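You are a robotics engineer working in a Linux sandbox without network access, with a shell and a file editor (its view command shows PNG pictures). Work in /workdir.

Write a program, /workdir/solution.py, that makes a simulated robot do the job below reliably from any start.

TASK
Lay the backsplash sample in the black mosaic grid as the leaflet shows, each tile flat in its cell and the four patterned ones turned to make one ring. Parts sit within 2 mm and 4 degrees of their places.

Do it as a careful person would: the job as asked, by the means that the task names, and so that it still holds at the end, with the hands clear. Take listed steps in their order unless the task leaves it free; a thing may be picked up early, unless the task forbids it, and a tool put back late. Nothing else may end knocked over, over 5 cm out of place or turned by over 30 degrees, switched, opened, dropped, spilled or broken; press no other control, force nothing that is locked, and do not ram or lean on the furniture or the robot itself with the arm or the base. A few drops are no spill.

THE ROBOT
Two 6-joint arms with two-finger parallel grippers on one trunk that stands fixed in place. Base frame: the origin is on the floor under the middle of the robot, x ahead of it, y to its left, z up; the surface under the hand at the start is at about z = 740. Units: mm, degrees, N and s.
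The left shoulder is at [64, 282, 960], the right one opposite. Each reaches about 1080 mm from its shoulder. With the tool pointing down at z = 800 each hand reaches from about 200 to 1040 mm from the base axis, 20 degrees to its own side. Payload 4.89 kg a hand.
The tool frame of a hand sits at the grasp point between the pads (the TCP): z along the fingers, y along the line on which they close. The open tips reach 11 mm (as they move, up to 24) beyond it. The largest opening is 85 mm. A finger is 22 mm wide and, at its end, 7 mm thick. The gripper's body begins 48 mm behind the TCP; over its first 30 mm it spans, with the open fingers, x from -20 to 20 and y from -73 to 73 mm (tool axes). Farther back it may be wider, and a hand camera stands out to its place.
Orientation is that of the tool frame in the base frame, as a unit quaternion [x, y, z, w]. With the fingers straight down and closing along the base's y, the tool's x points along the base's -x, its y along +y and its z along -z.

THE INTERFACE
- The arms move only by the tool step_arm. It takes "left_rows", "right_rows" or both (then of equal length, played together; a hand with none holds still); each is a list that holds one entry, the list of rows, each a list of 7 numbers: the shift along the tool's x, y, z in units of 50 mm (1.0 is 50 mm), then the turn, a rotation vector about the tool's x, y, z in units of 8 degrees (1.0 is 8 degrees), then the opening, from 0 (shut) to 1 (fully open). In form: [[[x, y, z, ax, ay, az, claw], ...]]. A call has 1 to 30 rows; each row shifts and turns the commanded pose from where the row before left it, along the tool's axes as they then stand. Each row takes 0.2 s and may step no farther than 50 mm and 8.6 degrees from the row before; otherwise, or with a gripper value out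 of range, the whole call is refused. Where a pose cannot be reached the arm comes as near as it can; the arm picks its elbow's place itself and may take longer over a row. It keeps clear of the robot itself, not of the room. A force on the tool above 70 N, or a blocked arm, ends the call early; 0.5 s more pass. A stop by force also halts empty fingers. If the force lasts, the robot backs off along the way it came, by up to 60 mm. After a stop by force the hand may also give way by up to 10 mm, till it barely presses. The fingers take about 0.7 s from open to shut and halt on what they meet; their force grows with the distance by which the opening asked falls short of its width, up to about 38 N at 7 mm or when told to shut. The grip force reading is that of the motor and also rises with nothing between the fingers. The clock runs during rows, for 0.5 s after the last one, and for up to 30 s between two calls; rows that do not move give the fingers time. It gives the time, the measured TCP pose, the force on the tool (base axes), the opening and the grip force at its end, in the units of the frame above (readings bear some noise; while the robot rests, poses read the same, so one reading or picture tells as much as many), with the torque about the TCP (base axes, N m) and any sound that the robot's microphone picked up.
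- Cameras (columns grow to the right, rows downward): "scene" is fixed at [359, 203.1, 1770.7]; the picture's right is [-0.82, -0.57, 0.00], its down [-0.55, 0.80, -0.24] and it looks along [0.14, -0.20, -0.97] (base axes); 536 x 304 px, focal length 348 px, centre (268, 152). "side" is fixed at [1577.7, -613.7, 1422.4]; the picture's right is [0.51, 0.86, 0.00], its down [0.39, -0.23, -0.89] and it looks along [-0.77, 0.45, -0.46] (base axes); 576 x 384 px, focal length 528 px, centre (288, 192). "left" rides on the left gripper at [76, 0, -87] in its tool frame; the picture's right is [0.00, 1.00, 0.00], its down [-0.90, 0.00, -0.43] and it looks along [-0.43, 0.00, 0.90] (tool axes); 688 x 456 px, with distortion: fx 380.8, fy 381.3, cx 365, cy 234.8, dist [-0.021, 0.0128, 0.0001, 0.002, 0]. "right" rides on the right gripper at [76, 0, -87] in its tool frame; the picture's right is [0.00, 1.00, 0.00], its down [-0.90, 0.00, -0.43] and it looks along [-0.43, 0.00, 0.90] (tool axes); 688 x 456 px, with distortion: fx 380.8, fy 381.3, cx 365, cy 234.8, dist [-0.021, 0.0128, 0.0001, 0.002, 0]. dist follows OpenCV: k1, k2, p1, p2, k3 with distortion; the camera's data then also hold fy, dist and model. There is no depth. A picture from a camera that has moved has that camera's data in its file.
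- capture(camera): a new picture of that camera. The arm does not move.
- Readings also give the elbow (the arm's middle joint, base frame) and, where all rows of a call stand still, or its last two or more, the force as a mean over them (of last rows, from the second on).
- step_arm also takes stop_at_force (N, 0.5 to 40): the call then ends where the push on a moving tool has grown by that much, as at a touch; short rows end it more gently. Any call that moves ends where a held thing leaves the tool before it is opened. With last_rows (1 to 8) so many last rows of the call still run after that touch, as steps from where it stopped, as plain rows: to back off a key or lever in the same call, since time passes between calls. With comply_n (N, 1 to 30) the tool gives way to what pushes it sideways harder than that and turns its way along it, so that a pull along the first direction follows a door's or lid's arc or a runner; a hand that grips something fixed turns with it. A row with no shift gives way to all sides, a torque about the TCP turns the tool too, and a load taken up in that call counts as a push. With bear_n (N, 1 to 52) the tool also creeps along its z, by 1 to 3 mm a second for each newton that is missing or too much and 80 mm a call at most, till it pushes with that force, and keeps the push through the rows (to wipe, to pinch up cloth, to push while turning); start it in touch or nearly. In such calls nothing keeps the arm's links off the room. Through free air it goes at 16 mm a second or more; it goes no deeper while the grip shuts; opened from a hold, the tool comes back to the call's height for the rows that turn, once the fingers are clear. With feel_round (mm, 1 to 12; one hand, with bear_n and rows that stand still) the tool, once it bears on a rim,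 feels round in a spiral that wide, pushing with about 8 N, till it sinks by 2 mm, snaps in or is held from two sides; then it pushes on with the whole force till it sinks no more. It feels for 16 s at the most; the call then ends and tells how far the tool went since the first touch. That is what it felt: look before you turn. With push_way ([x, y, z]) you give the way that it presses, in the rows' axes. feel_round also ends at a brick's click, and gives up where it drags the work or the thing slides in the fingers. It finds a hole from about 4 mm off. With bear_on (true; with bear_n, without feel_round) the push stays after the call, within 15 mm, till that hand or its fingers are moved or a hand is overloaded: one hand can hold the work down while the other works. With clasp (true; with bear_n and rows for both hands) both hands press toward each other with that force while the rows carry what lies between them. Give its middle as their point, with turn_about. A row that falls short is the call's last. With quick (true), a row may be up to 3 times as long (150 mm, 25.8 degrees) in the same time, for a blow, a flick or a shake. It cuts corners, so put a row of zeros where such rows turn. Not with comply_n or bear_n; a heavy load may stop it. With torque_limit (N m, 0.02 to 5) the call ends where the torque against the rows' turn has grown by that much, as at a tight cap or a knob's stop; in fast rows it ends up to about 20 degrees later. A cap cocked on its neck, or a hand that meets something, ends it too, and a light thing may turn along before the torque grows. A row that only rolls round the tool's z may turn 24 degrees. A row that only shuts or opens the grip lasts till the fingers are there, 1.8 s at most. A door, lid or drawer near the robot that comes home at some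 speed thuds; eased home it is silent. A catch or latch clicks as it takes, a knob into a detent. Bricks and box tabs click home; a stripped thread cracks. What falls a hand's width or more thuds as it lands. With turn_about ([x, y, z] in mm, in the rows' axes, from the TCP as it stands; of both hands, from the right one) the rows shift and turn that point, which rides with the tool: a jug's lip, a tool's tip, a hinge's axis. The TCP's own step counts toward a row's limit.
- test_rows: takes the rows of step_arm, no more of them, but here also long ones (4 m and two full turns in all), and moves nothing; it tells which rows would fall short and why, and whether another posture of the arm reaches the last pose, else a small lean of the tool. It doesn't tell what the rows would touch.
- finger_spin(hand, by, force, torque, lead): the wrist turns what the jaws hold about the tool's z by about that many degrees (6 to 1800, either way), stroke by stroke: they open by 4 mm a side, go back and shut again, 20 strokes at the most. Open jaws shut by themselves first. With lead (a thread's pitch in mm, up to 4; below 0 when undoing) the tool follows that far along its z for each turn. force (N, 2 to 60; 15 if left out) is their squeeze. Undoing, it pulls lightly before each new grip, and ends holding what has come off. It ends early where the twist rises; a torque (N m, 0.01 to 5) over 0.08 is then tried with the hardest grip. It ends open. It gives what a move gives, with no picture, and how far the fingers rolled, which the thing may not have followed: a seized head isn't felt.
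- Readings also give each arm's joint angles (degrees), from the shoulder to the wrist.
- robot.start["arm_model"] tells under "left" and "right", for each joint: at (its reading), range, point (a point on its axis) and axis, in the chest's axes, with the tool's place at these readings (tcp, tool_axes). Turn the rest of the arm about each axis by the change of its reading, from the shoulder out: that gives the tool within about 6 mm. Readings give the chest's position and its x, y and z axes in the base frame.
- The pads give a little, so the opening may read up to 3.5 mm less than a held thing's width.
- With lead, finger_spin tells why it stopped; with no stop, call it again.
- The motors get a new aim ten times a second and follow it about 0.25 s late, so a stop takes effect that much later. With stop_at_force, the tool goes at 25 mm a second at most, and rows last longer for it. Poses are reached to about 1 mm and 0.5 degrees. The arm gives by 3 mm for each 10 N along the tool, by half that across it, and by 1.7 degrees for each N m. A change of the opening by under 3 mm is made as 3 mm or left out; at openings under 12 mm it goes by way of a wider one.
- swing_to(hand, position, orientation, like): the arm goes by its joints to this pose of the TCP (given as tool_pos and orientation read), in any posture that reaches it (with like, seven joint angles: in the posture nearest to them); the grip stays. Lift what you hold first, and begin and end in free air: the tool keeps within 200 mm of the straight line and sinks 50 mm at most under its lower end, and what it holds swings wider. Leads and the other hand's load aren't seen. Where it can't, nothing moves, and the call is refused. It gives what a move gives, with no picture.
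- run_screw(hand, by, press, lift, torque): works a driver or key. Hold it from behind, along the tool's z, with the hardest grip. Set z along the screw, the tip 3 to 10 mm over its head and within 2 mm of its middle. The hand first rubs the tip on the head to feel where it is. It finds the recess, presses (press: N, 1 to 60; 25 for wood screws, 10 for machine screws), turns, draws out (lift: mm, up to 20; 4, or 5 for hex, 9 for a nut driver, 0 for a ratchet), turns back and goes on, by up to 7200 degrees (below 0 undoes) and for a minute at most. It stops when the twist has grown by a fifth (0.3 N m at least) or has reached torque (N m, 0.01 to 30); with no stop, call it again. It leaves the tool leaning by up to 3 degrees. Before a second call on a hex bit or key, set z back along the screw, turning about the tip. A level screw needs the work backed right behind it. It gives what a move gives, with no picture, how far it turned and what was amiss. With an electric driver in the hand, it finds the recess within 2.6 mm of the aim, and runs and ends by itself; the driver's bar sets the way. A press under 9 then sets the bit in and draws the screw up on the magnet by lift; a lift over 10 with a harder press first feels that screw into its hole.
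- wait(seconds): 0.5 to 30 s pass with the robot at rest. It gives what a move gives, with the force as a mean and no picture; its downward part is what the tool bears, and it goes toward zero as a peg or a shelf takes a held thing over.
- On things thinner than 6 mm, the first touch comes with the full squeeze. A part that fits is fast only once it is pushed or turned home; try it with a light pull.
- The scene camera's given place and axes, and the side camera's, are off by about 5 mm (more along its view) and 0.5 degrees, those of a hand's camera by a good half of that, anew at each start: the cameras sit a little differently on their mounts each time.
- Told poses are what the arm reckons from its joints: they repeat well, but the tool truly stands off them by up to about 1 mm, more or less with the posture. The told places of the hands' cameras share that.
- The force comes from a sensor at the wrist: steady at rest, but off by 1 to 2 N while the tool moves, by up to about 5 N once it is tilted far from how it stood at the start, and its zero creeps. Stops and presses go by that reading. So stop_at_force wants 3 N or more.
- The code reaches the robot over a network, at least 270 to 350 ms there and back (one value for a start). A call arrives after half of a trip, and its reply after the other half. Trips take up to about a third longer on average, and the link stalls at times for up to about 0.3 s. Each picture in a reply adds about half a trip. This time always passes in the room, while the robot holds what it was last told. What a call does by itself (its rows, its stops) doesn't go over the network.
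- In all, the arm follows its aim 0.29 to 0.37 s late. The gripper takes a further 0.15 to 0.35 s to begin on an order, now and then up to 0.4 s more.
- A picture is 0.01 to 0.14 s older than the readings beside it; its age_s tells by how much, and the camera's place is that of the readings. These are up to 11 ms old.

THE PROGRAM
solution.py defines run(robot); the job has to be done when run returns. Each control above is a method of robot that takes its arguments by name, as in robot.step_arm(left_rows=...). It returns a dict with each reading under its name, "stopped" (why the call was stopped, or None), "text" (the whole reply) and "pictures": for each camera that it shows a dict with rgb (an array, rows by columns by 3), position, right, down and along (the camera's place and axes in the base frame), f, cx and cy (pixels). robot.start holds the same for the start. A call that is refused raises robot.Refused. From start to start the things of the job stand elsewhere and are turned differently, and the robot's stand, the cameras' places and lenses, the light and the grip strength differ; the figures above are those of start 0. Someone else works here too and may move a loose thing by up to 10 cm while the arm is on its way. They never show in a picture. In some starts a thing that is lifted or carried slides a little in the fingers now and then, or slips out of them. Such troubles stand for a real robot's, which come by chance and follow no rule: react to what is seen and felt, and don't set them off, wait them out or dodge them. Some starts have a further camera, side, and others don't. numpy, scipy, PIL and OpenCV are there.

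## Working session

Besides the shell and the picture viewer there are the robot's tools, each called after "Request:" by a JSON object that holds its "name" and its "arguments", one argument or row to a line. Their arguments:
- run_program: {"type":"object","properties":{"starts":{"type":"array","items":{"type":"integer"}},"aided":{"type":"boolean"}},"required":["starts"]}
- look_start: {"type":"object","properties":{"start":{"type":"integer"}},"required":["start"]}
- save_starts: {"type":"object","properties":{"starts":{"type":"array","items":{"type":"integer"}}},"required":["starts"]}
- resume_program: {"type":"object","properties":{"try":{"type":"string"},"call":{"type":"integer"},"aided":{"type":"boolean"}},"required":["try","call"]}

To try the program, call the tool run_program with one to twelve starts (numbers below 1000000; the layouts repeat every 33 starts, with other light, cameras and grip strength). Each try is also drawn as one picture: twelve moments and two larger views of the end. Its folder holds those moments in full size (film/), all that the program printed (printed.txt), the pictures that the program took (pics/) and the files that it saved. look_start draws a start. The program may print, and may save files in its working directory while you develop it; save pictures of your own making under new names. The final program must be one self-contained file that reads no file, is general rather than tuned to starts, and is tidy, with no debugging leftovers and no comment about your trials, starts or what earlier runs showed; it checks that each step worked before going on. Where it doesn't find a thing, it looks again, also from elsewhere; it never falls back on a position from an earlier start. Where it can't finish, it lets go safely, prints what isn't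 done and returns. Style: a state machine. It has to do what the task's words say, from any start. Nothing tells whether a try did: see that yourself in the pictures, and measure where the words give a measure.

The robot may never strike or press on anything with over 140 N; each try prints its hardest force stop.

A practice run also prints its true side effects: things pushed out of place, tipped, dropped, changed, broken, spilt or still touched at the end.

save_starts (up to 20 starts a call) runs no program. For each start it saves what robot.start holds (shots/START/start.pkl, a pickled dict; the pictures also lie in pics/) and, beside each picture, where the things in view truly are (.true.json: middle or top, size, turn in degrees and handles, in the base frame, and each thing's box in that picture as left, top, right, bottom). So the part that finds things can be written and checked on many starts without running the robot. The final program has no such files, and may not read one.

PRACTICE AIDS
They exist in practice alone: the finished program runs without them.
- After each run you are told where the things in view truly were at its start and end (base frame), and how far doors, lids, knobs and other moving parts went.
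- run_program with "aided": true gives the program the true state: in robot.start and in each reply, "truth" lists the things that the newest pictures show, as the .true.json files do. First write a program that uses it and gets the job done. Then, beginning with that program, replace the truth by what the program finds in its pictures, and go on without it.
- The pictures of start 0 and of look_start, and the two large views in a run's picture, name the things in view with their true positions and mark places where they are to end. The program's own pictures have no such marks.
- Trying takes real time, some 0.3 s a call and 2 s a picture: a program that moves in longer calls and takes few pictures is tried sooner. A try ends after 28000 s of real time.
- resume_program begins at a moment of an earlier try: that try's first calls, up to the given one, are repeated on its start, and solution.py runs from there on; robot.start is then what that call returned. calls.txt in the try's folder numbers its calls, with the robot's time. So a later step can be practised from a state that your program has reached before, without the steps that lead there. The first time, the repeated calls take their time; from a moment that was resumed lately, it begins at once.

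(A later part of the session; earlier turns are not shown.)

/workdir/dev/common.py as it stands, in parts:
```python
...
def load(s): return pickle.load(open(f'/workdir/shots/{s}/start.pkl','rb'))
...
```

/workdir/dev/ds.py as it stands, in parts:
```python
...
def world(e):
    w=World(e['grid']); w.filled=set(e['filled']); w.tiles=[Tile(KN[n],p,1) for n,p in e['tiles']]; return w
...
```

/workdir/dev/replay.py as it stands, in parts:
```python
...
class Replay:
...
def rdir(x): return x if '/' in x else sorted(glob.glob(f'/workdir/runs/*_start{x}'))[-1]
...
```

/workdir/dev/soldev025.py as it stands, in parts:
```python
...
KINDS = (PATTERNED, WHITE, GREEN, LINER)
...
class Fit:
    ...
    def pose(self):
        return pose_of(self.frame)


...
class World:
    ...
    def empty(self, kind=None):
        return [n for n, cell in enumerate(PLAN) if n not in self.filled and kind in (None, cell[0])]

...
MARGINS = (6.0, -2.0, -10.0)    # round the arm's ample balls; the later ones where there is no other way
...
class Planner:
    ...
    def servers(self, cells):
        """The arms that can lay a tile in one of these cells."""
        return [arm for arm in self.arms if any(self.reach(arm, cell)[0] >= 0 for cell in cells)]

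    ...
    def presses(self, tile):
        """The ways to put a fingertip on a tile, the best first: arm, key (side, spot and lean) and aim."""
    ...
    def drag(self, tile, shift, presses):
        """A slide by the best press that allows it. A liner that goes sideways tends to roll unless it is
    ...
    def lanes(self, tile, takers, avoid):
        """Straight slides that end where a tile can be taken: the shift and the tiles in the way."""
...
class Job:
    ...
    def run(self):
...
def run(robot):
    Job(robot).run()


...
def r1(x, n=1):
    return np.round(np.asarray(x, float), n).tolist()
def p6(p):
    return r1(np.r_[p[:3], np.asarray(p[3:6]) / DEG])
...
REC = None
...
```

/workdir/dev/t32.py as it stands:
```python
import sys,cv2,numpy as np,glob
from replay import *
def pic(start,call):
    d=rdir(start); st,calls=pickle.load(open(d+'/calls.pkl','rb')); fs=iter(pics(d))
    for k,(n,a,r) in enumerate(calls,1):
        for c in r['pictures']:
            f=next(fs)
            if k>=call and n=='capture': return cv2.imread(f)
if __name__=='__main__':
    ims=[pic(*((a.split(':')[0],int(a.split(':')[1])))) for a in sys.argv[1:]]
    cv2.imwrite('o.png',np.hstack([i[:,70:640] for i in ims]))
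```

```bash
cd /workdir/dev; cat parts/45_world.py; cat replay.py
```

```text
SEATED = 2.2    # a tile that looks nearer to its seat than this has dropped in between the ribs


@dataclass(eq=False)
class Tile:
    """A tile that is not yet in its cell; a stray one lies on the grid or on another tile."""
    kind: Kind
    pose: np.ndarray
    doubt: float
    stray: bool = False

    def top(self, xy):
        """The height of its upper face over these places."""
        normal = frame_of(self.pose)[:3, 2]
        return self.pose[2] + (self.kind.size[2] / 2 - (xy - self.pose[:2]) @ normal[:2]) / normal[2]


def face_of(kind):
    """Points on the inner part of a tile's upper face, in its own frame."""
    return np.insert(patch(*[(-0.35 * side, 0.35 * side) for side in kind.size[:2]]), 2, kind.size[2] / 2, 1)


def gripped(tool, pose, quarter):
    """A tile's frame in the tool's, once the fingers have shut on it and squared it up."""
    square_on = frame_of([0, 0, 0, 0, 0, quarter * 90 * DEG])
    held = np.linalg.inv(tool) @ frame_of(pose) @ square_on
    pitch = np.arctan2(-held[2, 0], -held[0, 0])
    return frame_of([held[0, 3], 0, held[2, 3], 0, np.pi - pitch, 0]) @ np.linalg.inv(square_on)


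@dataclass
class Load:
    """A tile in a hand."""
    tile: Tile
    quarter: int
    held: np.ndarray    # its frame in the tool's
    troubles: int = 0

    def solid(self, view):
        return box(view.tool @ self.held, np.add(self.tile.kind.size, 2))

    def measure(self, view):
        """Finds how the tile sits between the fingers; tells whether the picture shows it there."""
        square_on = frame_of([0, 0, 0, 0, 0, self.quarter * 90 * DEG])
        guess, sigma = view.tool @ self.held @ square_on, [5, 1, 1, 0.4 * DEG, 3 * DEG, 0.6 * DEG]

        def fits(*ranges):
            for slide, sink, pitch in itertools.product(*ranges):
                start = guess @ frame_of([slide, 0, sink, 0, pitch * DEG, 0])
                yield fit_tile([view], self.tile.kind, start, sigma, 2.5)

        fit = best_fit(fits((0, 4, -4, 9, -9), [0], [0]), 0.97)
        if fit.share < 0.8:
            slid = best_fit(fits((0, 6, -6, 13, -13), (0, -2.5, -5), (0, 5, -5, 11, -11, 22, -22)))
            fit = slid if slid.share > fit.share + 0.15 and slid.support > fit.support + 2 else fit
        if fit.share < (0.45 if self.tile.kind is LINER else 0.6):
            return False
        self.held = np.linalg.inv(view.tool) @ fit.frame @ np.linalg.inv(square_on)
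        return True


class World:
    """What is known of the grid, the tiles and their surroundings."""

    def __init__(self, grid):
        self.room, self.grid = None, grid
        self.tiles, self.filled = [], set()
        self.vouched = set()    # filled cells that have stood a close look from two sides
        self.felt = set()       # filled cells on whose tile a fingertip has been put
        self.proud = set()      # cells whose tile stood proud under the fingertip
        self.hints = []         # kinds and places of what may be missing tiles
        self.attempts = []      # what has been tried at which place
        self.examined = []      # the hints that have been followed since a tile was last lost

    def cell(self, number):
        """The frame of a tile that sits in this cell."""
        return frame_of(self.grid) @ frame_of(seat_in_grid(number))

    def empty(self, kind=None):
        return [n for n, cell in enumerate(PLAN) if n not in self.filled and kind in (None, cell[0])]

    def loose(self, kind):
        return [tile for tile in self.tiles if tile.kind is kind]

    def missing(self):
        return [kind for kind in KINDS if len(self.loose(kind)) < len(self.empty(kind))]

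    def note(self, key, place):
        self.attempts.append((key, place[:2].copy()))

    def tried(self, key, place):
        return any(key == old and np.linalg.norm(place[:2] - xy) < 6 for old, xy in self.attempts)

    def known(self):
        """Kind and pose of every tile, loose or laid."""
        return [(t.kind, t.pose) for t in self.tiles] + [(PLAN[n][0], pose_of(self.cell(n))) for n in self.filled]

    def things(self, *but):
        """Pose and size of the grid and of the loose tiles."""
        return [(self.grid, GRID_SIZE)] + [(t.pose, t.kind.size) for t in self.tiles if t not in but]

    def solids(self, *but):
        """The tiles, loose or laid, as solids that hide things; laid ones lean enough to leave their own edges free."""
        return ([box(frame_of(t.pose), t.kind.size) for t in self.tiles if t not in but]
                + [box(self.cell(n), np.subtract(PLAN[n][0].size, PLAN[n][0].rounding * 0.7))
                   for n in self.filled if n not in but])

    def floor(self, xy, *but):
        """The height of whatever lies under these places."""
        height = np.maximum(self.room.top[self.room.index(xy)], TABLE_Z)
        local = turned(xy - self.grid[:2], -self.grid[5])
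        over = gap_to(xy, self.grid, GRID_SIZE)
        if over.min() < 0:
            relief = np.where(rib_distance(local) < RIB_FOOT, GRID_RIDGE, np.where(over > -13, GRID_PLATE, GRID_FLOOR))
            height = np.where(over < 0, GRID_Z + relief, height)
            for n in self.filled:
                size = PLAN[n][0].size
                height[gap_to(local, seat_in_grid(n), size) < 0] = GRID_Z + GRID_FLOOR + size[2]
        for tile in self.tiles:
            if tile not in but:
                height = np.maximum(height, tile.top(xy) * (gap_to(xy, tile.pose, tile.kind.size) < 0))
        return height

    # -- the grid and what sits in it

    def set_grid(self, pose):
        """Takes a new pose of the grid, which looks the same from either end."""
        self.grid = np.array([pose[0], pose[1], GRID_Z, 0, 0, self.grid[5] + wrap(pose[5] - self.grid[5], np.pi)])

    def see_grid(self, view, loose=1.0, fixed=False):
        """Measures the grid in a picture, about where it was, and makes the two agree: by moving the grid or,
        if that is taken as fixed, the picture. Gives the fit; None if the grid doesn't show there."""
        fit = fit_grid([view], self.grid, 3 + loose, self.solids(), loose, self.filled)
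        if fit.support < 60 or fit.share < 0.5 or fit.spread[:2].max() > 0.4 * loose:
            return None
        if not fixed:
            self.set_grid(fit.pose)
        view.frame = frame_of(self.grid) @ np.linalg.inv(fit.frame) @ view.frame
        return fit

    def seek_grid(self, view, loose=1.0):
        """The same for a grid that may have been moved."""
        before = self.grid
        fit = self.see_grid(view, loose)
        if fit is None:
            self.set_grid(find_grid(view, before[:2] - 330, before[:2] + 330)[1])
            fit = self.see_grid(view, max(loose, 5))
        if fit is None:
            self.grid = before
        return fit

    def sits(self, view, cell):
        """Whether the right tile sits in a cell, the right way round; None if the picture doesn't show the cell."""
        kind, seat = PLAN[cell][0], self.cell(cell)
        if view.sees(apply(seat, np.insert(outline((0, 0), 0, kind.size), 2, kind.size[2] / 2, 1))).mean() < 0.9:
            return None
        starts = sorted(itertools.product((0, 3.5, -3.5, 7, -7), repeat=2), key=np.linalg.norm)
        fit = best_fit(fit_tile([view], kind, seat @ frame_of([x, y, 0, 0, 0, 0]), [2, 2, 0.5, 0.005, 0.005, 2 * DEG],
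                                2.0, self.solids(cell), partial(colour_ends, kind)) for x, y in starts)
        face, shaded_bench = face_of(kind), 0.8 * view.bench
        shades = shades_of(view.sample(view.rgb, view.project(apply(seat, face))[None])[0], shaded_bench)
        if kind is PATTERNED:
            dot = np.linalg.norm(face[:, :2] + np.array(kind.size[:2]) / 2, axis=1) < DOT_RADIUS - 1
            right_face = shades["yellow"][dot].mean() > 0.3
        else:
            right_face = kind is WHITE or shades[kind.colour].mean() > 0.3
        return bool(right_face and fit.share > 0.55 and misfit(kind, fit.frame, seat) < SEATED)

    # -- the loose tiles

    def search_spots(self, near=None):
        """Places from which to look the bench over, those near a given one first."""
        room, spots = self.room, [self.grid[:2]]
        likely = (ndimage.distance_transform_edt(room.usable == 0) * room.PITCH < 110) & (room.inland > 10)
        left = room.xy[::4, ::4][likely[::4, ::4]]
        left = left[gap_to(left, self.grid, GRID_SIZE) > 0]
        while len(left):
            apart = np.linalg.norm(left[:, None] - left, axis=-1)
            best = (apart < 170).sum(1).argmax()
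            spots.append(left[best])
            left = left[apart[best] >= 170]
        if near is None:
            return spots[1:] + spots[:1]
        return [near[:2], *sorted(spots, key=lambda spot: np.linalg.norm(spot - near[:2]))]

    def chart(self, view, z, reach):
        """A chart of just the part of the bench that a picture shows."""
        rough = Chart(view, z, AREA_LOW, AREA_HIGH, 20.0, reach=reach)
        xy = rough.xy[rough.seen]
        return Chart(view, z, xy.min(0) - 20, xy.max(0) + 20, 2.5, reach=reach) if len(xy) else None

    def in_open(self, view, xy):
        """The share of these places on the bench that nothing tall hides."""
        return 1 - self.room.hidden(view.eye, np.insert(xy, 2, TABLE_Z + 10, 1)).mean()

    def sightings(self, view, chart, shades):
        """The tiles that lie flat on the bench and wholly in the picture."""
        seen = []
        for score, kind, pose in spot_tiles(chart, shades):
            size = np.array(kind.size[:2])
            edge, rim = outline(pose, pose[5], size + 2), outline(pose, pose[5], size + 22)
            rim = rim[(chart.at(chart.seen, rim) > 0.5) & (gap_to(rim, self.grid, GRID_SIZE) > 0)]
            on_bench = chart.at(shades["bench"], rim).mean() if len(rim) >= 15 else 0
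            needed = max(np.interp(self.in_open(view, edge), [0.3, 0.85, 1], [0.85, 0.6, 0.35]), 0.7 * (score < 0.68))
            on_grid = gap_to(edge, self.grid, GRID_SIZE).min() < -8
            if on_bench < needed or on_grid or chart.at(chart.seen, edge).mean() < 0.93:
                continue
            distance = np.linalg.norm(view.eye - pose[:3])
            others = [solid for solid in self.solids() if np.linalg.norm(solid[0][:2, 3] - pose[:2]) > 20]
            fit = fit_tile([view], kind, frame_of(pose), [4, 4, 0.01, 1e-4, 1e-4, 4 * DEG], 4, others, colour_change)
            if fit.share > (0.4 if score > 0.85 and distance < 300 else 0.5):
                seen.append(Tile(kind, lying(kind, fit.pose, fit.pose[5]), distance / 200))
            elif score > 0.85 and distance > 300:
                seen.append(Tile(kind, pose, 2 + distance / 200))
        return seen

    def notice(self, view, reach=520.0):
        """Brings the loose tiles up to date with a picture; gives those that it showed."""
        chart = self.chart(view, TABLE_Z + 10, reach)
        if chart is None:
            return []
        shades, shown = chart.shades(view.bench), []
        for new in self.sightings(view, chart, shades):
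            core = outline(new.pose, new.pose[5], np.array(new.kind.size[:2]) * 0.7)
            there = [t for t in self.tiles if t not in shown and gap_to(core, t.pose, t.kind.size).min() < 0]
            if any(t.stray for t in there):
                continue
            old = next((t for t in there if t.kind is new.kind), None)
            self.tiles = [t for t in self.tiles if t not in there or t is old]
            if old is None:
                self.tiles.append(new)
            else:
                turn = wrap(new.pose[5] - old.pose[5], 2 * np.pi / old.kind.turns)
                new.pose[5] = old.pose[5] + turn
                off = np.linalg.norm(new.pose[:2] - old.pose[:2]) + 25 * abs(turn)
                if new.doubt < 1.3 * old.doubt or off > 2 * new.doubt + 2:
                    old.pose, old.doubt = new.pose, new.doubt
            shown.append(old or new)
        for tile in [t for t in self.tiles if t not in shown]:
            face = tile.pose[:2] + turned(patch(*[(-0.4 * s, 0.4 * s) for s in tile.kind.size[:2]], 4), tile.pose[5])
            if chart.at(shades["bench"], face).mean() > 0.6 and self.in_open(view, face) > 0.9:
                self.tiles.remove(tile)
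        return shown

    def unexplained(self, charts, views):
        """The colours in some charts, played down where known tiles account for them."""
        each = [chart.shades(view.bench) for chart, view in zip(charts, views)]
        seen = np.maximum(sum(chart.seen for chart in charts), 1).astype(np.float32)
        shades = {name: sum(one[name] for one in each) / seen for name in each[0]}
        for kind, pose in self.known():
            for name in ("white", "blue", "yellow") if kind is PATTERNED else (kind.colour,):
                shades[name][gap_to(charts[0].xy, pose, kind.size) < 1] *= 0.35
        return shades

    def gather_hints(self, view):
        """Notes where a picture shows something like a missing tile, however it lies."""
        chart = self.missing() and self.chart(view, GRID_Z + 14, 750)
        for _, kind, pose in spot_tiles(chart, self.unexplained([chart], [view]), self.missing(), 0.4) if chart else ():
            near_bench = self.room.inland[self.room.index(outline(pose, pose[5], kind.size))] > 0
            if near_bench.mean() > 0.5 and self.in_open(view, pose[None, :2]) and all(
                    other is not kind or np.linalg.norm(place[:2] - pose[:2]) > 12
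                    for other, place in self.examined + self.known()):
                self.hints.append((kind, pose[:2]))

    def buried(self, kind, frame):
        """Whether a tile in this frame would lie inside the bench, the grid or another tile."""
        underside = apply(frame, face_of(kind) * [1, 1, -1])
        return np.median(self.floor(underside[:, :2]) - underside[:, 2]) > 3.5

    def find_stray(self, views, kind, near):
        """A tile that lies near a place at any height and tilt, from two pictures; None if they show none."""
        guesses = []
        for z in TABLE_Z + kind.size[2] + np.arange(0, 28, 5.4):
            charts = [Chart(view, z, near - 115, near + 115, 2.5) for view in views]
            guesses += [(score, pose + [0, 0, z - TABLE_Z - kind.size[2], 0, 0, 0])
                        for score, _, pose in spot_tiles(charts[0], self.unexplained(charts, views), [kind], 0.35)
                        if np.linalg.norm(pose[:2] - near) < 50]
        tilts = np.array([(0, 0), (1, 0), (-1, 0), (0, 1), (0, -1)]) * 10 * DEG
        fits = (fit_tile(views, kind, frame_of(pose + [0, 0, 0, *tilt, 0]), [4, 4, 4, 0.15, 0.15, 0.1], 4,
                         [solid for solid in self.solids() if solid[0][2, 3] > pose[2] - 4])
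                for _, pose in sorted(guesses, key=lambda guess: -guess[0])[:3] for tilt in tilts)
        fit = best_fit(fit for fit in fits if not self.buried(kind, fit.frame))
        if fit is None or fit.share < 0.45:
            return None
        known = any(other is kind and np.linalg.norm(pose[:3] - fit.pose[:3]) < 7 for other, pose in self.known())
        at_hand = self.room.usable[self.room.index(fit.pose)] or gap_to(fit.pose[:2], self.grid, GRID_SIZE) < 50
        return Tile(kind, fit.pose, 1.5, True) if at_hand and not known else None

    def account_for(self, kind, near, views):
        """Settles, from two pictures of a place, whether a tile lies loose there, sits in a cell or lies astray."""
        for view in views:
            self.notice(view)
        cells = [n for n in self.empty(kind) if np.linalg.norm(self.cell(n)[:2, 3] - near) < 40 and n not in self.proud]
        verdicts = {n: [self.sits(view, n) for view in views] for n in cells}
        seated = {n for n in cells if all(verdicts[n])}
        self.filled |= seated
        stray = (kind in self.missing() or (cells and not seated)) and self.find_stray(views, kind, near)
        if stray:
            own = {n for n in cells if misfit(kind, frame_of(stray.pose), self.cell(n)) < SEATED}
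            self.tiles += [] if own else [stray]
            self.filled |= own
        else:
            self.filled |= {n for n in cells if any(verdicts[n])}
        self.vouched |= self.filled & set(cells)
        self.proud = set()

    def see_stray(self, view, tile):
        """Measures a stray tile anew; tells whether the picture shows it."""
        fit = fit_tile([view], tile.kind, frame_of(tile.pose), [2, 2, 0.3, 0.01, 0.01, 2 * DEG], 2.5)
        tile.pose = fit.pose + [0, 0, 0, 0, 0, np.round((tile.pose[5] - fit.pose[5]) / (2 * np.pi)) * 2 * np.pi]
        return fit.share > 0.4


import pickle,sys,glob,cv2,numpy as np
class End(Exception): pass
def pics(d): return sorted([f for f in glob.glob(d+'/pics/*.png') if not f.split('/')[-1].startswith('000_')],key=lambda f:int(f.split('/')[-1].split('_')[0]))
class Replay:
    replaying=True
    class Refused(Exception): pass
    def __init__(self,d,upto=None):
        self.start,self.calls=pickle.load(open(d+'/calls.pkl','rb')); self.k=0; self.files=iter(pics(d)); self.upto=upto or len(self.calls)
    def __getattr__(self,name):
        def call(**k):
            if self.k>=self.upto: raise End(f'end at {self.k}')
            n,a,r=self.calls[self.k]
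            if n!=name: raise End(f'diverged at {self.k}: {name} vs {n}')
            self.k+=1
            return {**r,'pictures':{c:{**p,'rgb':cv2.imread(next(self.files))[...,::-1].copy()} for c,p in r['pictures'].items()}}
        return call
def rdir(x): return x if '/' in x else sorted(glob.glob(f'/workdir/runs/*_start{x}'))[-1]
def replay(x,upto=None):
    import soldev; soldev.LOG.clear(); soldev.run(Replay(rdir(x),upto)); return soldev.JOB
if __name__=='__main__':
    import soldev
    replay(sys.argv[1],int(sys.argv[2]) if len(sys.argv)>2 else None); open('/workdir/dev/replay.txt','w').write('\n'.join(soldev.LOG))
```

```bash
cd /workdir/dev; cmp soldev.py soldev025.py; cat wrap.py | head -120; cat dumpall.py
```

```text
# ======================= dev wrapper (not part of the final program) =======================
import pickle, time, traceback, functools
LOG = []
def log(*a):
    LOG.append(' '.join(str(x) for x in a))
def r1(x, n=1):
    return np.round(np.asarray(x, float), n).tolist()
def p6(p):
    return r1(np.r_[p[:3], np.asarray(p[3:6]) / DEG])
class Rec:
    def __init__(self, robot):
        self._r, self.start, self.Refused, self.calls, self.truth, self.t = robot, robot.start, robot.Refused, [], robot.start.get('truth'), 0
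        self.hardest = 0
    def __getattr__(self, name):
        def call(**k):
            reply = getattr(self._r, name)(**k)
            keep = {a: b for a, b in reply.items() if a != 'pictures'}
            keep['pictures'] = {c: {**p, 'rgb': None} for c, p in reply.get('pictures', {}).items()}
            self.calls.append((name, k, keep))
            if name == 'capture' and 'truth' in reply: self.truth = reply['truth']
            self.t = reply.get('t', self.t)
            if name == 'step_arm':
                side = 'left' if 'left_rows' in k else 'right'
                if reply['stopped'] or 'short' in reply['text'] or 'sound' in reply['text'].lower():
                    extra = [l for l in reply['text'].split('\n') if 'short' in l or 'sound' in l.lower()]
                    log(f'   #{len(self.calls)} stop:', reply['stopped'], extra, r1(reply[side + '_tool_pos']), 'F', reply[side + '_ft_force'], 'w', reply[side + '_gripper_width'])
            if name == 'test_rows' and 'short' in reply['text']: log(f'   #{len(self.calls)} test:', reply['text'][:170])
            if name == 'capture': log(f'   #{len(self.calls)} pic', k['camera'])
            return reply
        return call
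REC = None
def true_of(name, xy):
    c = [t for t in REC.truth or [] if name in t['name']]
    if not c: return None
    t = min(c, key=lambda t: np.linalg.norm(np.array(t['centre'][:2]) - xy[:2]))
    return t
def err(name, pose, period):
    t = true_of(name, pose)
    if t is None: return ''
    return f"err {r1(pose[:3] - t['centre'])} {wrap(pose[5] / DEG - t['yaw'], period):.1f} tilt {t['tilt']}"
def spy(cls, name, after):
    f = getattr(cls, name)
    @functools.wraps(f)
    def g(self, *a, **k):
        out = f(self, *a, **k)
        try: after(self, out, *a, **k)
        except Exception: log('spy failed', name, traceback.format_exc()[-300:])
        return out
    setattr(cls, name, g)
class Stop(BaseException): pass
def state_spy(name):
    f = getattr(Job, name)
    @functools.wraps(f)
    def g(self):
        m = self.move; d = ''
        if name == 'pick': d = f'{m.grasp.tile.kind.name}{' STRAY' * m.grasp.tile.stray} {p6(m.grasp.tile.pose)} {m.grasp.key} open {m.grasp.opening} cost {m.grasp.cost:.0f} -> cell {m.cell} margin {self.planner.margin}'
        if name in ('drag_tile', 'move_grid'): d = f'{type(m).__name__} {getattr(m, "tile", None) and (m.tile.kind.name, p6(m.tile.pose), m.tile.stray)} {tuple(x if isinstance(x, str) else round(float(x)) for x in m.key)} {p6(m.aim)} shift {r1(m.shift)} margin {self.planner.margin}'
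        if name == 'examine': d = str([(k.name, r1(x, 0)) for k, x in self.world.hints])
        if name == 'search': d = str(r1(self.unsearched[0], 0)) + str([k.name for k in self.world.missing()])
        if name != 'choose': log(f'#{len(REC.calls)} t={REC.t:.0f} cpu={time.process_time() - T0:.0f}', name.upper(), d)
        try: return f(self)
        except Trouble as e:
            log('  TROUBLE', e); raise
        except Exception as e:
            if type(e).__name__ == 'End': raise Stop()
            log('  BUG', traceback.format_exc()); print('BUG', traceback.format_exc()[-400:]); raise
    setattr(Job, name, g)
for _n in 'survey calibrate take_stock choose look_closer search examine pick carry lay check feel_seat put_back set_down drag_tile move_grid inspect return_grid recover finish'.split(): state_spy(_n)
def _grid(w, fit, view, *a, **k):
    log('   grid', fit and f'{p6(fit.pose)} n {fit.support} share {fit.share:.2f} {err("grid", fit.pose, 180)}')
spy(World, 'see_grid', _grid)
_misfit, LASTMIS = misfit, [None]
def misfit(*a):
    LASTMIS[0] = _misfit(*a); return LASTMIS[0]
def _sits(w, ok, view, cell):
    t = true_of(PLAN[cell][0].name, w.cell(cell)[:3, 3]); c = pose_of(w.cell(cell))
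    if ok is not True or len(w.filled) < 16 or LASTMIS[0] > 1.5:
        log(f'   sits {cell} {ok} mis {LASTMIS[0] and round(LASTMIS[0], 1)}', t and f"true off {r1(np.array(t['centre']) - c[:3])} {wrap(t['yaw'] - c[5] / DEG, 360 / PLAN[cell][0].turns):.0f} tilt {t['tilt']}")
    LASTMIS[0] = None
spy(World, 'sits', _sits)
spy(World, 'find_stray', lambda w, t, views, kind, near: log('   stray', t and f'{p6(t.pose)} {err(kind.name, t.pose, 360 / kind.turns)}'))
spy(World, 'see_stray', lambda w, ok, view, t: log('   see_stray', ok, f'{p6(t.pose)} {err(t.kind.name, t.pose, 360 / t.kind.turns)}'))
def _notice(w, shown, view, *a, **k):
    e = [(np.linalg.norm(t.pose[:2] - (true_of(t.kind.name, t.pose) or {'centre': t.pose})['centre'][:2]), t) for t in shown]
    log(f'   notice {len(shown)} known', [len(w.loose(k)) for k in KINDS], 'errs', [(t.kind.name[0], round(d, 1)) for d, t in e if d > 1.5])
spy(World, 'notice', _notice)
def _measure(l, ok, view):
    sq = frame_of([0, 0, 0, 0, 0, l.quarter * 90 * DEG])
    log('   held', ok, p6(pose_of(np.linalg.inv(frame_of([0, 0, 0, 0, np.pi, 0])) @ l.held @ sq)), err(l.tile.kind.name, pose_of(view.tool @ l.held), 360 / l.tile.kind.turns))
spy(Load, 'measure', _measure)
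spy(Arm, 'feel_down', lambda a, out, z: log(f'   feel {out:.1f} at {p6(a.aim)} F {r1(a.force)}'))
spy(Arm, 'settle', lambda a, out, aim, tol: log(f'   settled #{len(REC.calls)} off {p6(a.aim - a.unwound(aim))}'))
spy(Planner, 'regrasp', lambda p, g, old: log('   regrasp', g and f'{p6(g.aim)} open {g.opening} cost {g.cost:.0f}', err(old.tile.kind.name, old.tile.pose, 360 / old.tile.kind.turns)))
_solve = solve_mount
def solve_mount(fits):
    out = _solve(fits); log('   mount', r1(np.r_[out[0][:3], out[0][3:] / DEG], 2), 'grid', p6(out[1]), f'miss {out[2]:.2f}', err('grid', out[1], 180)); return out
_touch = Job.touch
def touch(self, arm, aim):
    out = _touch(self, arm, aim)
    if __import__('sys')._getframe(1).f_code.co_name == 'feel_seat':
        w = self.world; cell = min(range(16), key=lambda n: np.linalg.norm(w.cell(n)[:2, 3] - aim[:2])); c = w.cell(cell)[:3, 3]; t = true_of(PLAN[cell][0].name, c); f0 = arm.force[2]; more = []
        if FAULTS.get('bear'):
            arm.play(arm.still(5), bear_n=5.0); more += [arm.aim[2] - aim[2], arm.force[2]]
            arm.play(arm.still(5), bear_n=5.0); more += [arm.aim[2] - aim[2], arm.force[2]]
        log(f'   TAP {cell} {arm.side} h {out:.2f} F {f0:.1f} more', r1(more, 2), 'at', r1([*aim[:2], aim[5] / DEG], 0), 'lean', r1(arm.aim[3:5] / DEG), t and f"true off {r1(np.array(t['centre']) - c, 0)} tilt {t['tilt']}")
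    return out
Job.touch = touch
T0 = 0
FAULTS = {}
RNG = None
_travel, _let_go = Job.travel, Job.let_go
def travel(self, goal):
    if self.load and not hasattr(self.load, 'diced'):
        self.load.diced = True
        if RNG.random() < FAULTS.get('drop', 0):
            arm = self.arm; start, end = arm.aim, arm.unwound(goal); share = RNG.uniform(0.45, 1.0)
            _travel(self, start + share * (end - start))
            log(f'  FAULT drop at {p6(arm.aim)}'); arm.grip(arm.width + 12); arm.opening = 0.0
# dumpall.py module rundir : samples of held / sits measurements from a replay
import sys, copy, pickle, importlib, numpy as np
from replay import Replay, rdir
S=importlib.import_module(sys.argv[1]); d=sys.argv[2]; OUT=[]; C={}
def vs(v):
    if id(v) not in C: C[id(v)]=(v,v.rgb.astype(np.uint8))
    return dict(picture=dict(rgb=C[id(v)][1],f=v.focal[0],fy=v.focal[1],cx=v.centre[0]+.5,cy=v.centre[1]+.5,dist=v.dist,position=v.frame[:3,3].copy(),right=v.frame[:3,0].copy(),down=v.frame[:3,1].copy(),along=v.frame[:3,2].copy()),tool=v.tool,width=S.JOB.arm.width,bench=v.bench,id=id(v))
def ws():
    w=S.JOB.world
    return dict(grid=w.grid.copy(),filled=set(w.filled),tiles=[(t.kind.name,t.pose.copy()) for t in w.tiles],truth=S.REC.truth,call=len(S.REC.calls))
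m=S.Load.measure
def measure(l,view):
    e=dict(what='held',kind=l.tile.kind.name,quarter=l.quarter,held=l.held.copy(),view=vs(view),cell=S.JOB.move.cell,**ws()); ok=m(l,view); e['out']=l.held.copy(); OUT.append(e); return ok
S.Load.measure=measure
sl=S.World.sits
def sits(w,view,cell):
    e=dict(what='sits',cell=cell,view=vs(view),by=sys._getframe(1).f_code.co_name+sys._getframe(2).f_code.co_name,**ws()); e['out']=sl(w,view,cell); OUT.append(e); return e['out']
S.World.sits=sits
S.run(Replay(d)); pickle.dump(OUT,open('cache/d_'+d.split('/')[-1]+'.pkl','wb')); print(d,len(OUT))
```

```bash
cd /workdir/dev; cat parts/50_arm.py
```

```text
# ------------------------------------------------------------------ the arms
#
# An aim is [x, y, z, lean x, lean y, yaw] of a TCP. The lean says which way and
# how far the fingers point off the vertical; the camera looks along the yaw.

DOWN = Rotation.from_euler("y", np.pi)
OPEN = 85.0
ROW_SHIFT, ROW_TURN, MOST_ROWS = 50.0, 8 * DEG, 30


class Trouble(Exception):
    """A step did not work out."""


def axes_of(aims):
    aims = np.asarray(aims, float)
    zero = np.zeros_like(aims[..., 0])
    lean = Rotation.from_rotvec(np.stack([aims[..., 4], -aims[..., 3], zero], -1))
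    return (lean * Rotation.from_rotvec(np.stack([zero, zero, aims[..., 5]], -1)) * DOWN).as_matrix()


def tool_frame(aim):
    frame = np.eye(4)
    frame[:3, :3], frame[:3, 3] = axes_of(aim), aim[:3]
    return frame


def aim_of(frame):
    point = frame[:3, 2]
    lean = unit(point[:2]) * np.arctan2(np.hypot(*point[:2]), -point[2])
    upright = Rotation.from_rotvec([-lean[1], lean[0], 0]).as_matrix() @ frame[:3, :3]
    return np.r_[frame[:3, 3], lean, np.arctan2(-upright[1, 0], -upright[0, 0])]


def moved(aim, x=0.0, y=0.0, z=0.0):
    return np.asarray(aim, float) + [x, y, z, 0, 0, 0]


def at_height(aim, z):
    return moved(aim, z=z - aim[2])


def between(aims, shift, turn):
    """The way through the aims, in steps no longer than these."""
    way = [aims[0]]
    for a, b in zip(aims, aims[1:]):
        count = max(np.linalg.norm(b[:3] - a[:3]) / shift,
                    (abs(b[5] - a[5]) + np.linalg.norm(b[3:5] - a[3:5])) / turn)
        way += list(np.linspace(a, b, int(np.ceil(count - 1e-6)) + 1)[1:])
    return np.array(way)


def hand_spheres(width):
    """Centres (tool frame) and radii of balls that hold the gripper and its camera."""
    half, tip = width / 2, tip_length(width)
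    balls = [(0, 0, z, 42) for z in (-85, -115, -145, -175, -205, -240, -265)]
    balls += [(50, 0, -115, 24), (86, 0, -104, 33)]
    for s in (1, -1):
        balls += [(0, s * (half + 5), tip - 24, 16), (0, s * (half + 10), tip - 45, 20),
                  (0, s * min(half + 22, 54), -52, 22), (0, s * 42, -72, 24)]
    return np.array(balls, float)


class Arm:
    def __init__(self, robot, side, readings):
        self.robot, self.side, self.readings = robot, side, readings
        model = robot.start["arm_model"][side]
        point, axis = np.array(model["point"]), np.array(model["axis"])

        def apart(p, joint):
            return np.linalg.norm(np.cross(p - point[joint], axis[joint]))

        self.base = point[0] + robot.start["chest position"]
        self.upper, self.fore = apart(point[3], 1), apart(point[4], 3)
        self.wrist, self.hand = apart(point[5], 6), apart(np.array(model["tcp"]), 5)
        across = np.cross(UP, np.cross(axis[1], UP))
        self.offsets = [(point[k] - point[0]) @ across for k in (1, 3, 5)]
        self.roll_range = model["range"][6][1] * DEG
        self.lens = np.linalg.inv(self.tool) @ camera_frame(robot.start["pictures"][side])
        self.mount, self.calibrated, self.bench = np.zeros(6), False, None
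        self.outward = np.sign(self.base[1])
        self.rest = np.array([330, 520 * self.outward, 1240, 0, 0, 0])
        self.opening, self.parked = OPEN, False
        self.early = 0.9    # how far above its reckoned height a touch is felt

    @property
    def tool(self):
        frame = np.eye(4)
        frame[:3, :3] = Rotation.from_quat(self.readings[self.side + "_orientation"]).as_matrix()
        frame[:3, 3] = self.readings[self.side + "_tool_pos"]
        return frame

    @property
    def aim(self):
        return self.unwound(aim_of(self.tool))

    @property
    def width(self):
        return self.readings[self.side + "_gripper_width"]

    @property
    def force(self):
        return np.array(self.readings[self.side + "_ft_force"], float)

    def bearing(self, wrists):
        """The heading of the plane in which the arm stands to put its wrist there."""
        way = wrists - self.base
        reach = np.maximum(np.hypot(way[..., 0], way[..., 1]), abs(self.offsets[2]) + 1)
        return np.arctan2(way[..., 1], way[..., 0]) - np.arcsin(self.offsets[2] / reach)

    def unwound(self, aims):
        """The same aims, with the yaws that the last joint can take."""
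        aims = np.array(aims, float)
        ahead = self.bearing(aims[..., :3] - self.hand * axes_of(aims)[..., 2])
        aims[..., 5] = ahead + wrap(aims[..., 5] - ahead)
        return aims

    def posture(self, aims, width):
        """For each aim: mm of reach to spare (below 0 if none), and balls that hold the arm."""
        axes = axes_of(aims)
        wrist = aims[:, :3] - self.hand * axes[:, :, 2]
        bearing = self.bearing(wrist)
        ahead = np.c_[heading(bearing), np.zeros(len(aims))]
        across = np.cross(UP, ahead)
        link = unit(np.cross(axes[:, :, 2], across))
        knuckle = wrist - self.wrist * link
        u, v = ((knuckle - self.base) * ahead).sum(1), knuckle[:, 2] - self.base[2]
        span = np.hypot(u, v)
        spare = np.minimum(self.upper + self.fore - span, span - 190)
        roll = np.arctan2((np.cross(-axes[:, :, 0], link) * axes[:, :, 2]).sum(1),
                          -(axes[:, :, 0] * link).sum(1))
        roll += np.round((aims[:, 5] - bearing - roll) / (2 * np.pi)) * 2 * np.pi
        spare[np.abs(roll) > self.roll_range - 4 * DEG] = -100
        spare[np.abs((axes[:, :, 2] * across).sum(1)) > np.cos(25 * DEG)] = -100
        bend = np.clip((self.upper ** 2 + span ** 2 - self.fore ** 2) / (2 * self.upper * span), -1, 1)
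        rise = np.arctan2(v, u) + np.arccos(bend)
        elbow = self.base + self.upper * (np.cos(rise)[:, None] * ahead + np.sin(rise)[:, None] * UP)
        end = knuckle - self.offsets[2] * across
        upper, fore = self.offsets[0] * across, self.offsets[1] * across
        capsules = [(self.base + upper, elbow + upper, 62, 9), (elbow + upper, elbow + fore, 68, 3),
                    (elbow + fore, end + fore, 48, 11), (end + fore - 0.15 * upper, knuckle, 50, 5),
                    (knuckle - 25 * link, wrist, 50, 4)]
        hand = hand_spheres(width)
        centres = [a + k * (b - a) for a, b, _, count in capsules for k in np.linspace(0, 1, count)]
        centres = np.concatenate([np.stack(centres, 1),
                                  aims[:, None, :3] + np.einsum("nij,kj->nki", axes, hand[:, :3])], 1)
        radii = np.r_[[r for _, _, r, count in capsules for _ in range(count)], hand[:, 3]]
        return spare, centres, radii

    def rows(self, aims, step, turn=ROW_TURN):
        way = between([self.aim, *aims], step, turn)
        axes, rows = axes_of(way), []
        for k in range(1, len(way)):
            shift = (way[k, :3] - way[k - 1, :3]) @ axes[k - 1] / ROW_SHIFT
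            turn = Rotation.from_matrix(axes[k - 1].T @ axes[k]).as_rotvec() / ROW_TURN
            rows.append([*map(float, shift), *map(float, turn), self.opening / OPEN])
        return rows

    def still(self, count):
        return [[0.0] * 6 + [self.opening / OPEN]] * count

    def play(self, rows, **options):
        """Plays rows; tells why they were stopped, if they were."""
        for k in range(0, len(rows), MOST_ROWS):
            reply = self.robot.step_arm(**{self.side + "_rows": [rows[k:k + MOST_ROWS]]}, **options)
            self.readings.update(reply)
            if reply["stopped"]:
                return reply["stopped"]
        return None

    def can_follow(self, aims):
        rows = self.rows(aims, 120.0, 25 * DEG)[:MOST_ROWS] or self.still(1)
        reply = self.robot.test_rows(**{self.side + "_rows": [rows]})
        return not reply.get(self.side + " hand would fall short")

    def move(self, *aims, step=45.0, **options):
        return self.play(self.rows(aims, step) + self.still(1), **options)

    def miss(self, aim):
        """How far the hand is from an aim, with turns counted at the end of a long tile."""
        off = self.unwound(aim) - self.aim
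        return np.linalg.norm(off[:2]) + 40 * abs(off[5])

    def settle(self, aim, tolerance):
        """Goes to an aim nearby. The arm ignores tiny steps, so it comes at it anew if it ends beside it."""
        stopped = self.move(aim, step=20.0)
        for _ in range(4):
            if stopped or self.miss(aim) < tolerance:
                break
            stopped = self.move(aim + [3, 3, 3, 0, 0, 2 * DEG], aim, step=20.0)
        if stopped or self.miss(aim) > 2 * tolerance + 1:
            raise Trouble(f"the {self.side} hand did not come to its place")

    def feel_down(self, z):
        """Sinks to a height, or till something is in the way; tells how far above it the hand stays."""
        self.move(at_height(self.aim, z), step=4.0, stop_at_force=4.0)
        return self.aim[2] - z

    def rise(self, by):
        return self.move(moved(self.aim, z=by), step=20.0)

    def grip(self, opening):
        self.opening = float(np.clip(opening, 0, OPEN))
        return self.play(self.still(3))

    def look(self):
        picture = self.robot.capture(camera=self.side)["pictures"][self.side]
        tool = camera_frame(picture) @ np.linalg.inv(self.lens)
        return View(picture, self.mount, tool, self.width, self.bench)


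def move_both(arms, aims):
    rows = [arm.rows([aim], 45.0) for arm, aim in zip(arms, aims)]
    count = max(map(len, rows)) + 1
    rows = [own + arm.still(count - len(own)) for arm, own in zip(arms, rows)]
    for k in range(0, count, MOST_ROWS):
        reply = arms[0].robot.step_arm(**{arm.side + "_rows": [own[k:k + MOST_ROWS]] for arm, own in zip(arms, rows)})
        arms[0].readings.update(reply)
```

```bash
cd /workdir/dev; cat > t40.py <<'E'
import sys, pickle, copy, numpy as np, time
import soldev025 as S
from replay import Replay, rdir
n=[0]
nm=S.Planner.next_move
def next_move(p,kind):
    out=nm(p,kind)
    if len(S.REC.calls)>560:
        arms=p.arms; rob=[a.robot for a in arms]; rd=arms[0].readings; pics=rd.pop('pictures',None)
        for a in arms: a.robot=None
        pickle.dump((p,kind.name),open(f'cache/p215_{len(S.REC.calls)}.pkl','wb'))
        for a,r in zip(arms,rob): a.robot=r
        rd['pictures']=pics
        print(len(S.REC.calls), type(out).__name__, [(t.kind.name,S.p6(t.pose),round(t.doubt,1)) for t in p.world.tiles], flush=True)
    return out
S.Planner.next_move=next_move
S.run(Replay(rdir('215'),670))
E
time python3 t40.py
```

```text
lay: the patterned tile stays 3.2 mm short of its place
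lay: the patterned tile stays 2.8 mm short of its place
lay: the patterned tile stays 2.9 mm short of its place
carry: the patterned tile left the hand
carry: the green tile left the hand
lay: the blue liner tile stays 2.8 mm short of its place
lay: the blue liner tile stays 5.7 mm short of its place
lay: the blue liner tile stays 3.7 mm short of its place
564 Carry [('blue liner', [866.0, 118.8, 748.0, 0.0, 0.0, 47.7], np.float64(1.3)), ('blue liner', [1048.5, 68.7, 748.0, 0.0, 0.0, 96.6], np.float64(1.8))]
591 NoneType [('blue liner', [1048.5, 68.7, 748.0, 0.0, 0.0, 96.6], np.float64(1.8))]
choose: no way to lay a blue liner tile
613 NoneType [('blue liner', [1050.6, 67.4, 748.0, 0.0, 0.0, 96.4], np.float64(4.7))]
616 Drag [('blue liner', [1045.0, 67.3, 748.0, 0.0, 0.0, 97.2], np.float64(1.1))]
628 NoneType [('blue liner', [1047.5, 65.9, 748.0, 0.0, 0.0, 96.0], np.float64(1.5))]
choose: no way to lay a blue liner tile
650 NoneType [('blue liner', [1054.1, 66.8, 748.0, 0.0, 0.0, 95.6], np.float64(4.8))]
653 Drag [('blue liner', [1047.8, 66.0, 748.0, 0.0, 0.0, 96.0], np.float64(1.1))]
665 Carry [('blue liner', [888.0, 68.3, 748.0, 0.0, 0.0, 94.4], np.float64(1.4))]
calls 670 pics 117 t 1311 cpu 169
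real	2m34.011s
user	2m46.711s
sys	0m3.516s
```

```bash
cd /workdir/dev; cat > t41.py <<'E'
import sys, pickle, copy, numpy as np, time
import soldev025 as S
from soldev025 import *
for c in (591,616,628,653):
    p,kn=pickle.load(open(f'cache/p215_{c}.pkl','rb'))
    w=p.world; 
    for t in w.tiles: t.kind=next(k for k in KINDS if k.name==t.kind.name)
    t=w.tiles[0]
    print('---',c,p6(t.pose),'grid',p6(w.grid),'attempts',[(k,r1(x,0)) for k,x in w.attempts if np.linalg.norm(x-t.pose[:2])<10], 'bases',[r1(a.base,0) for a in p.arms])
    for m in MARGINS:
        p.margin=m
        pr=p.presses(t); takers=p.servers(w.empty())
        la=p.lanes(t,p.arms,())
        print(m,'presses',len(pr),[(k[0][0],*map(int,k[1:])) for a,k,_ in pr[:10]],'lanes',[(r1(s,0),len(b)) for s,b in la[:10]], [bool(p.drag(t,s,pr)) for s,b in la[:10]])
E
python3 t41.py; python3 t32.py 215:615 215:627 215:652 215:664 2>&1 | tail -3
```

```text
--- 591 [1048.5, 68.7, 748.0, 0.0, 0.0, 96.6] grid [627.4, 8.7, 750.0, 0.0, 0.0, -0.0] attempts [] bases [[60.0, 420.0, 960.0], [60.0, -420.0, 960.0]]
6.0 presses 0 [] lanes [([-167.0, 30.0], 0), ([-170.0, 0.0], 0), ([-177.0, -31.0], 0), ([-197.0, -72.0], 0), ([-182.0, -105.0], 0), ([-169.0, -141.0], 0), ([-148.0, -176.0], 0)] [False, False, False, False, False, False, False]
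-2.0 presses 0 [] lanes [([-158.0, 28.0], 0), ([-160.0, 58.0], 0), ([-170.0, 0.0], 0), ([-177.0, -31.0], 0), ([-197.0, -72.0], 0), ([-182.0, -105.0], 0), ([-161.0, -135.0], 0), ([-148.0, -176.0], 0), ([-130.0, -225.0], 0)] [False, False, False, False, False, False, False, False, False]
-10.0 presses 0 [] lanes [([-158.0, 28.0], 0), ([-150.0, 55.0], 0), ([-160.0, 0.0], 0), ([-147.0, 85.0], 0), ([-177.0, -31.0], 0), ([-197.0, -72.0], 0), ([-182.0, -105.0], 0), ([-161.0, -135.0], 0), ([-148.0, -176.0], 0), ([-130.0, -225.0], 0)] [False, False, False, False, False, False, False, False, False, False]
--- 616 [1045.0, 67.3, 748.0, 0.0, 0.0, 97.2] grid [630.0, 12.0, 750.0, 0.0, 0.0, 0.0] attempts [] bases [[60.0, 420.0, 960.0], [60.0, -420.0, 960.0]]
6.0 presses 0 [] lanes [([-167.0, 30.0], 0), ([-170.0, 0.0], 0), ([-177.0, -31.0], 0), ([-197.0, -72.0], 0), ([-182.0, -105.0], 0)] [False, False, False, False, False]
-2.0 presses 0 [] lanes [([-158.0, 28.0], 0), ([-160.0, 0.0], 0), ([-160.0, 58.0], 0), ([-167.0, -30.0], 0), ([-188.0, -68.0], 0), ([-173.0, -100.0], 0)] [False, False, False, False, False, False]
-10.0 presses 22 [('l', 0, 7, 50), ('l', 0, 7, 50), ('l', 0, 7, 50), ('l', 0, 7, 50), ('l', 0, 7, 50), ('l', 0, 7, 50), ('l', 41, 7, 42), ('l', 41, 7, 42), ('l', 41, 7, 42), ('l', 41, 7, 50)] lanes [([-158.0, 28.0], 0), ([-150.0, 55.0], 0), ([-160.0, 0.0], 0), ([-167.0, -30.0], 0), ([-188.0, -68.0], 0), ([-173.0, -100.0], 0)] [False, False, False, False, True, True]
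--- 628 [1047.5, 65.9, 748.0, 0.0, 0.0, 96.0] grid [630.0, 12.0, 750.0, 0.0, 0.0, 0.0] attempts [(('left', np.float64(41.0), np.float64(0.0), np.float64(50.0)), [1045.0, 67.0])] bases [[60.0, 420.0, 960.0], [60.0, -420.0, 960.0]]
6.0 presses 0 [] lanes [([-167.0, 30.0], 0), ([-170.0, 0.0], 0), ([-187.0, -33.0], 0), ([-197.0, -72.0], 0), ([-182.0, -105.0], 0)] [False, False, False, False, False]
-2.0 presses 0 [] lanes [([-158.0, 28.0], 0), ([-160.0, 0.0], 0), ([-160.0, 58.0], 0), ([-177.0, -31.0], 0), ([-188.0, -68.0], 0), ([-173.0, -100.0], 0)] [False, False, False, False, False, False]
-10.0 presses 11 [('l', 0, 7, 50), ('l', 0, 7, 50), ('l', 41, 7, 42), ('l', 41, 7, 42), ('l', 41, 7, 42), ('l', 41, 7, 42), ('l', 41, 7, 50), ('l', 41, 7, 50), ('l', 41, 7, 50), ('l', 41, 7, 50)] lanes [([-158.0, 28.0], 0), ([-150.0, 55.0], 0), ([-160.0, 0.0], 0), ([-177.0, -31.0], 0), ([-188.0, -68.0], 0), ([-173.0, -100.0], 0)] [False, False, False, False, False, False]
--- 653 [1047.8, 66.0, 748.0, 0.0, 0.0, 96.0] grid [630.0, 12.0, 750.0, 0.0, 0.0, 0.0] attempts [] bases [[60.0, 420.0, 960.0], [60.0, -420.0, 960.0]]
6.0 presses 0 [] lanes [([-158.0, 28.0], 0), ([-150.0, 55.0], 0), ([-170.0, 0.0], 0), ([-187.0, -33.0], 0), ([-197.0, -72.0], 0), ([-182.0, -105.0], 0)] [False, False, False, False, False, False]
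-2.0 presses 5 [('l', 41, 7, 42), ('l', 41, 7, 42), ('l', 41, 7, 50), ('l', 41, 7, 50), ('l', 41, 7, 50)] lanes [([-148.0, 26.0], 0), ([-141.0, 51.0], 0), ([-160.0, 0.0], 0), ([-177.0, -31.0], 0), ([-188.0, -68.0], 0), ([-173.0, -100.0], 0)] [False, False, False, False, False, False]
-10.0 presses 30 [('l', 0, 7, 42), ('l', 0, 7, 42), ('l', 0, 7, 42), ('l', 0, 7, 50), ('l', 0, 7, 50), ('l', 0, 7, 50), ('l', 0, 7, 50), ('l', 0, 7, 50), ('l', 0, 7, 42), ('l', 0, 7, 50)] lanes [([-148.0, 26.0], 0), ([-141.0, 51.0], 0), ([-160.0, 0.0], 0), ([-177.0, -31.0], 0), ([-188.0, -68.0], 0), ([-173.0, -100.0], 0)] [False, False, True, True, True, True]
```

```bash
cd /workdir/dev; cat t32.py; ls ../runs/025_start215 ../runs/025_start215/film; cp ../runs/025_start215/pics/000_scene.png o.png; python3 - <<'E'
import cv2,glob
fs=sorted(glob.glob('/workdir/runs/025_start215/film/*'))
print(fs)
a=cv2.imread('/workdir/runs/025_start215/pics/000_scene.png'); print(a.shape)
cv2.imwrite('o.png',cv2.resize(a,None,fx=2,fy=2,interpolation=cv2.INTER_CUBIC))
E
```

```text
import sys,cv2,numpy as np,glob
from replay import *
def pic(start,call):
    d=rdir(start); st,calls=pickle.load(open(d+'/calls.pkl','rb')); fs=iter(pics(d))
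    for k,(n,a,r) in enumerate(calls,1):
        for c in r['pictures']:
            f=next(fs)
            if k>=call and n=='capture': return cv2.imread(f)
if __name__=='__main__':
    ims=[pic(*((a.split(':')[0],int(a.split(':')[1])))) for a in sys.argv[1:]]
    cv2.imwrite('o.png',np.hstack([i[:,70:640] for i in ims]))
../runs/025_start215:
calls.pkl
calls.txt
film
film.png
log.txt
pics
printed.txt
solution.py

../runs/025_start215/film:
00_0s.png
01_50s.png
02_92s.png
03_168s.png
04_233s.png
05_327s.png
06_456s.png
07_631s.png
08_822s.png
09_1017s.png
10_1197s.png
11_1356s.png
['/workdir/runs/025_start215/film/00_0s.png', '/workdir/runs/025_start215/film/01_50s.png', '/workdir/runs/025_start215/film/02_92s.png', '/workdir/runs/025_start215/film/03_168s.png', '/workdir/runs/025_start215/film/04_233s.png', '/workdir/runs/025_start215/film/05_327s.png', '/workdir/runs/025_start215/film/06_456s.png', '/workdir/runs/025_start215/film/07_631s.png', '/workdir/runs/025_start215/film/08_822s.png', '/workdir/runs/025_start215/film/09_1017s.png', '/workdir/runs/025_start215/film/10_1197s.png', '/workdir/runs/025_start215/film/11_1356s.png']
(304, 536, 3)
```

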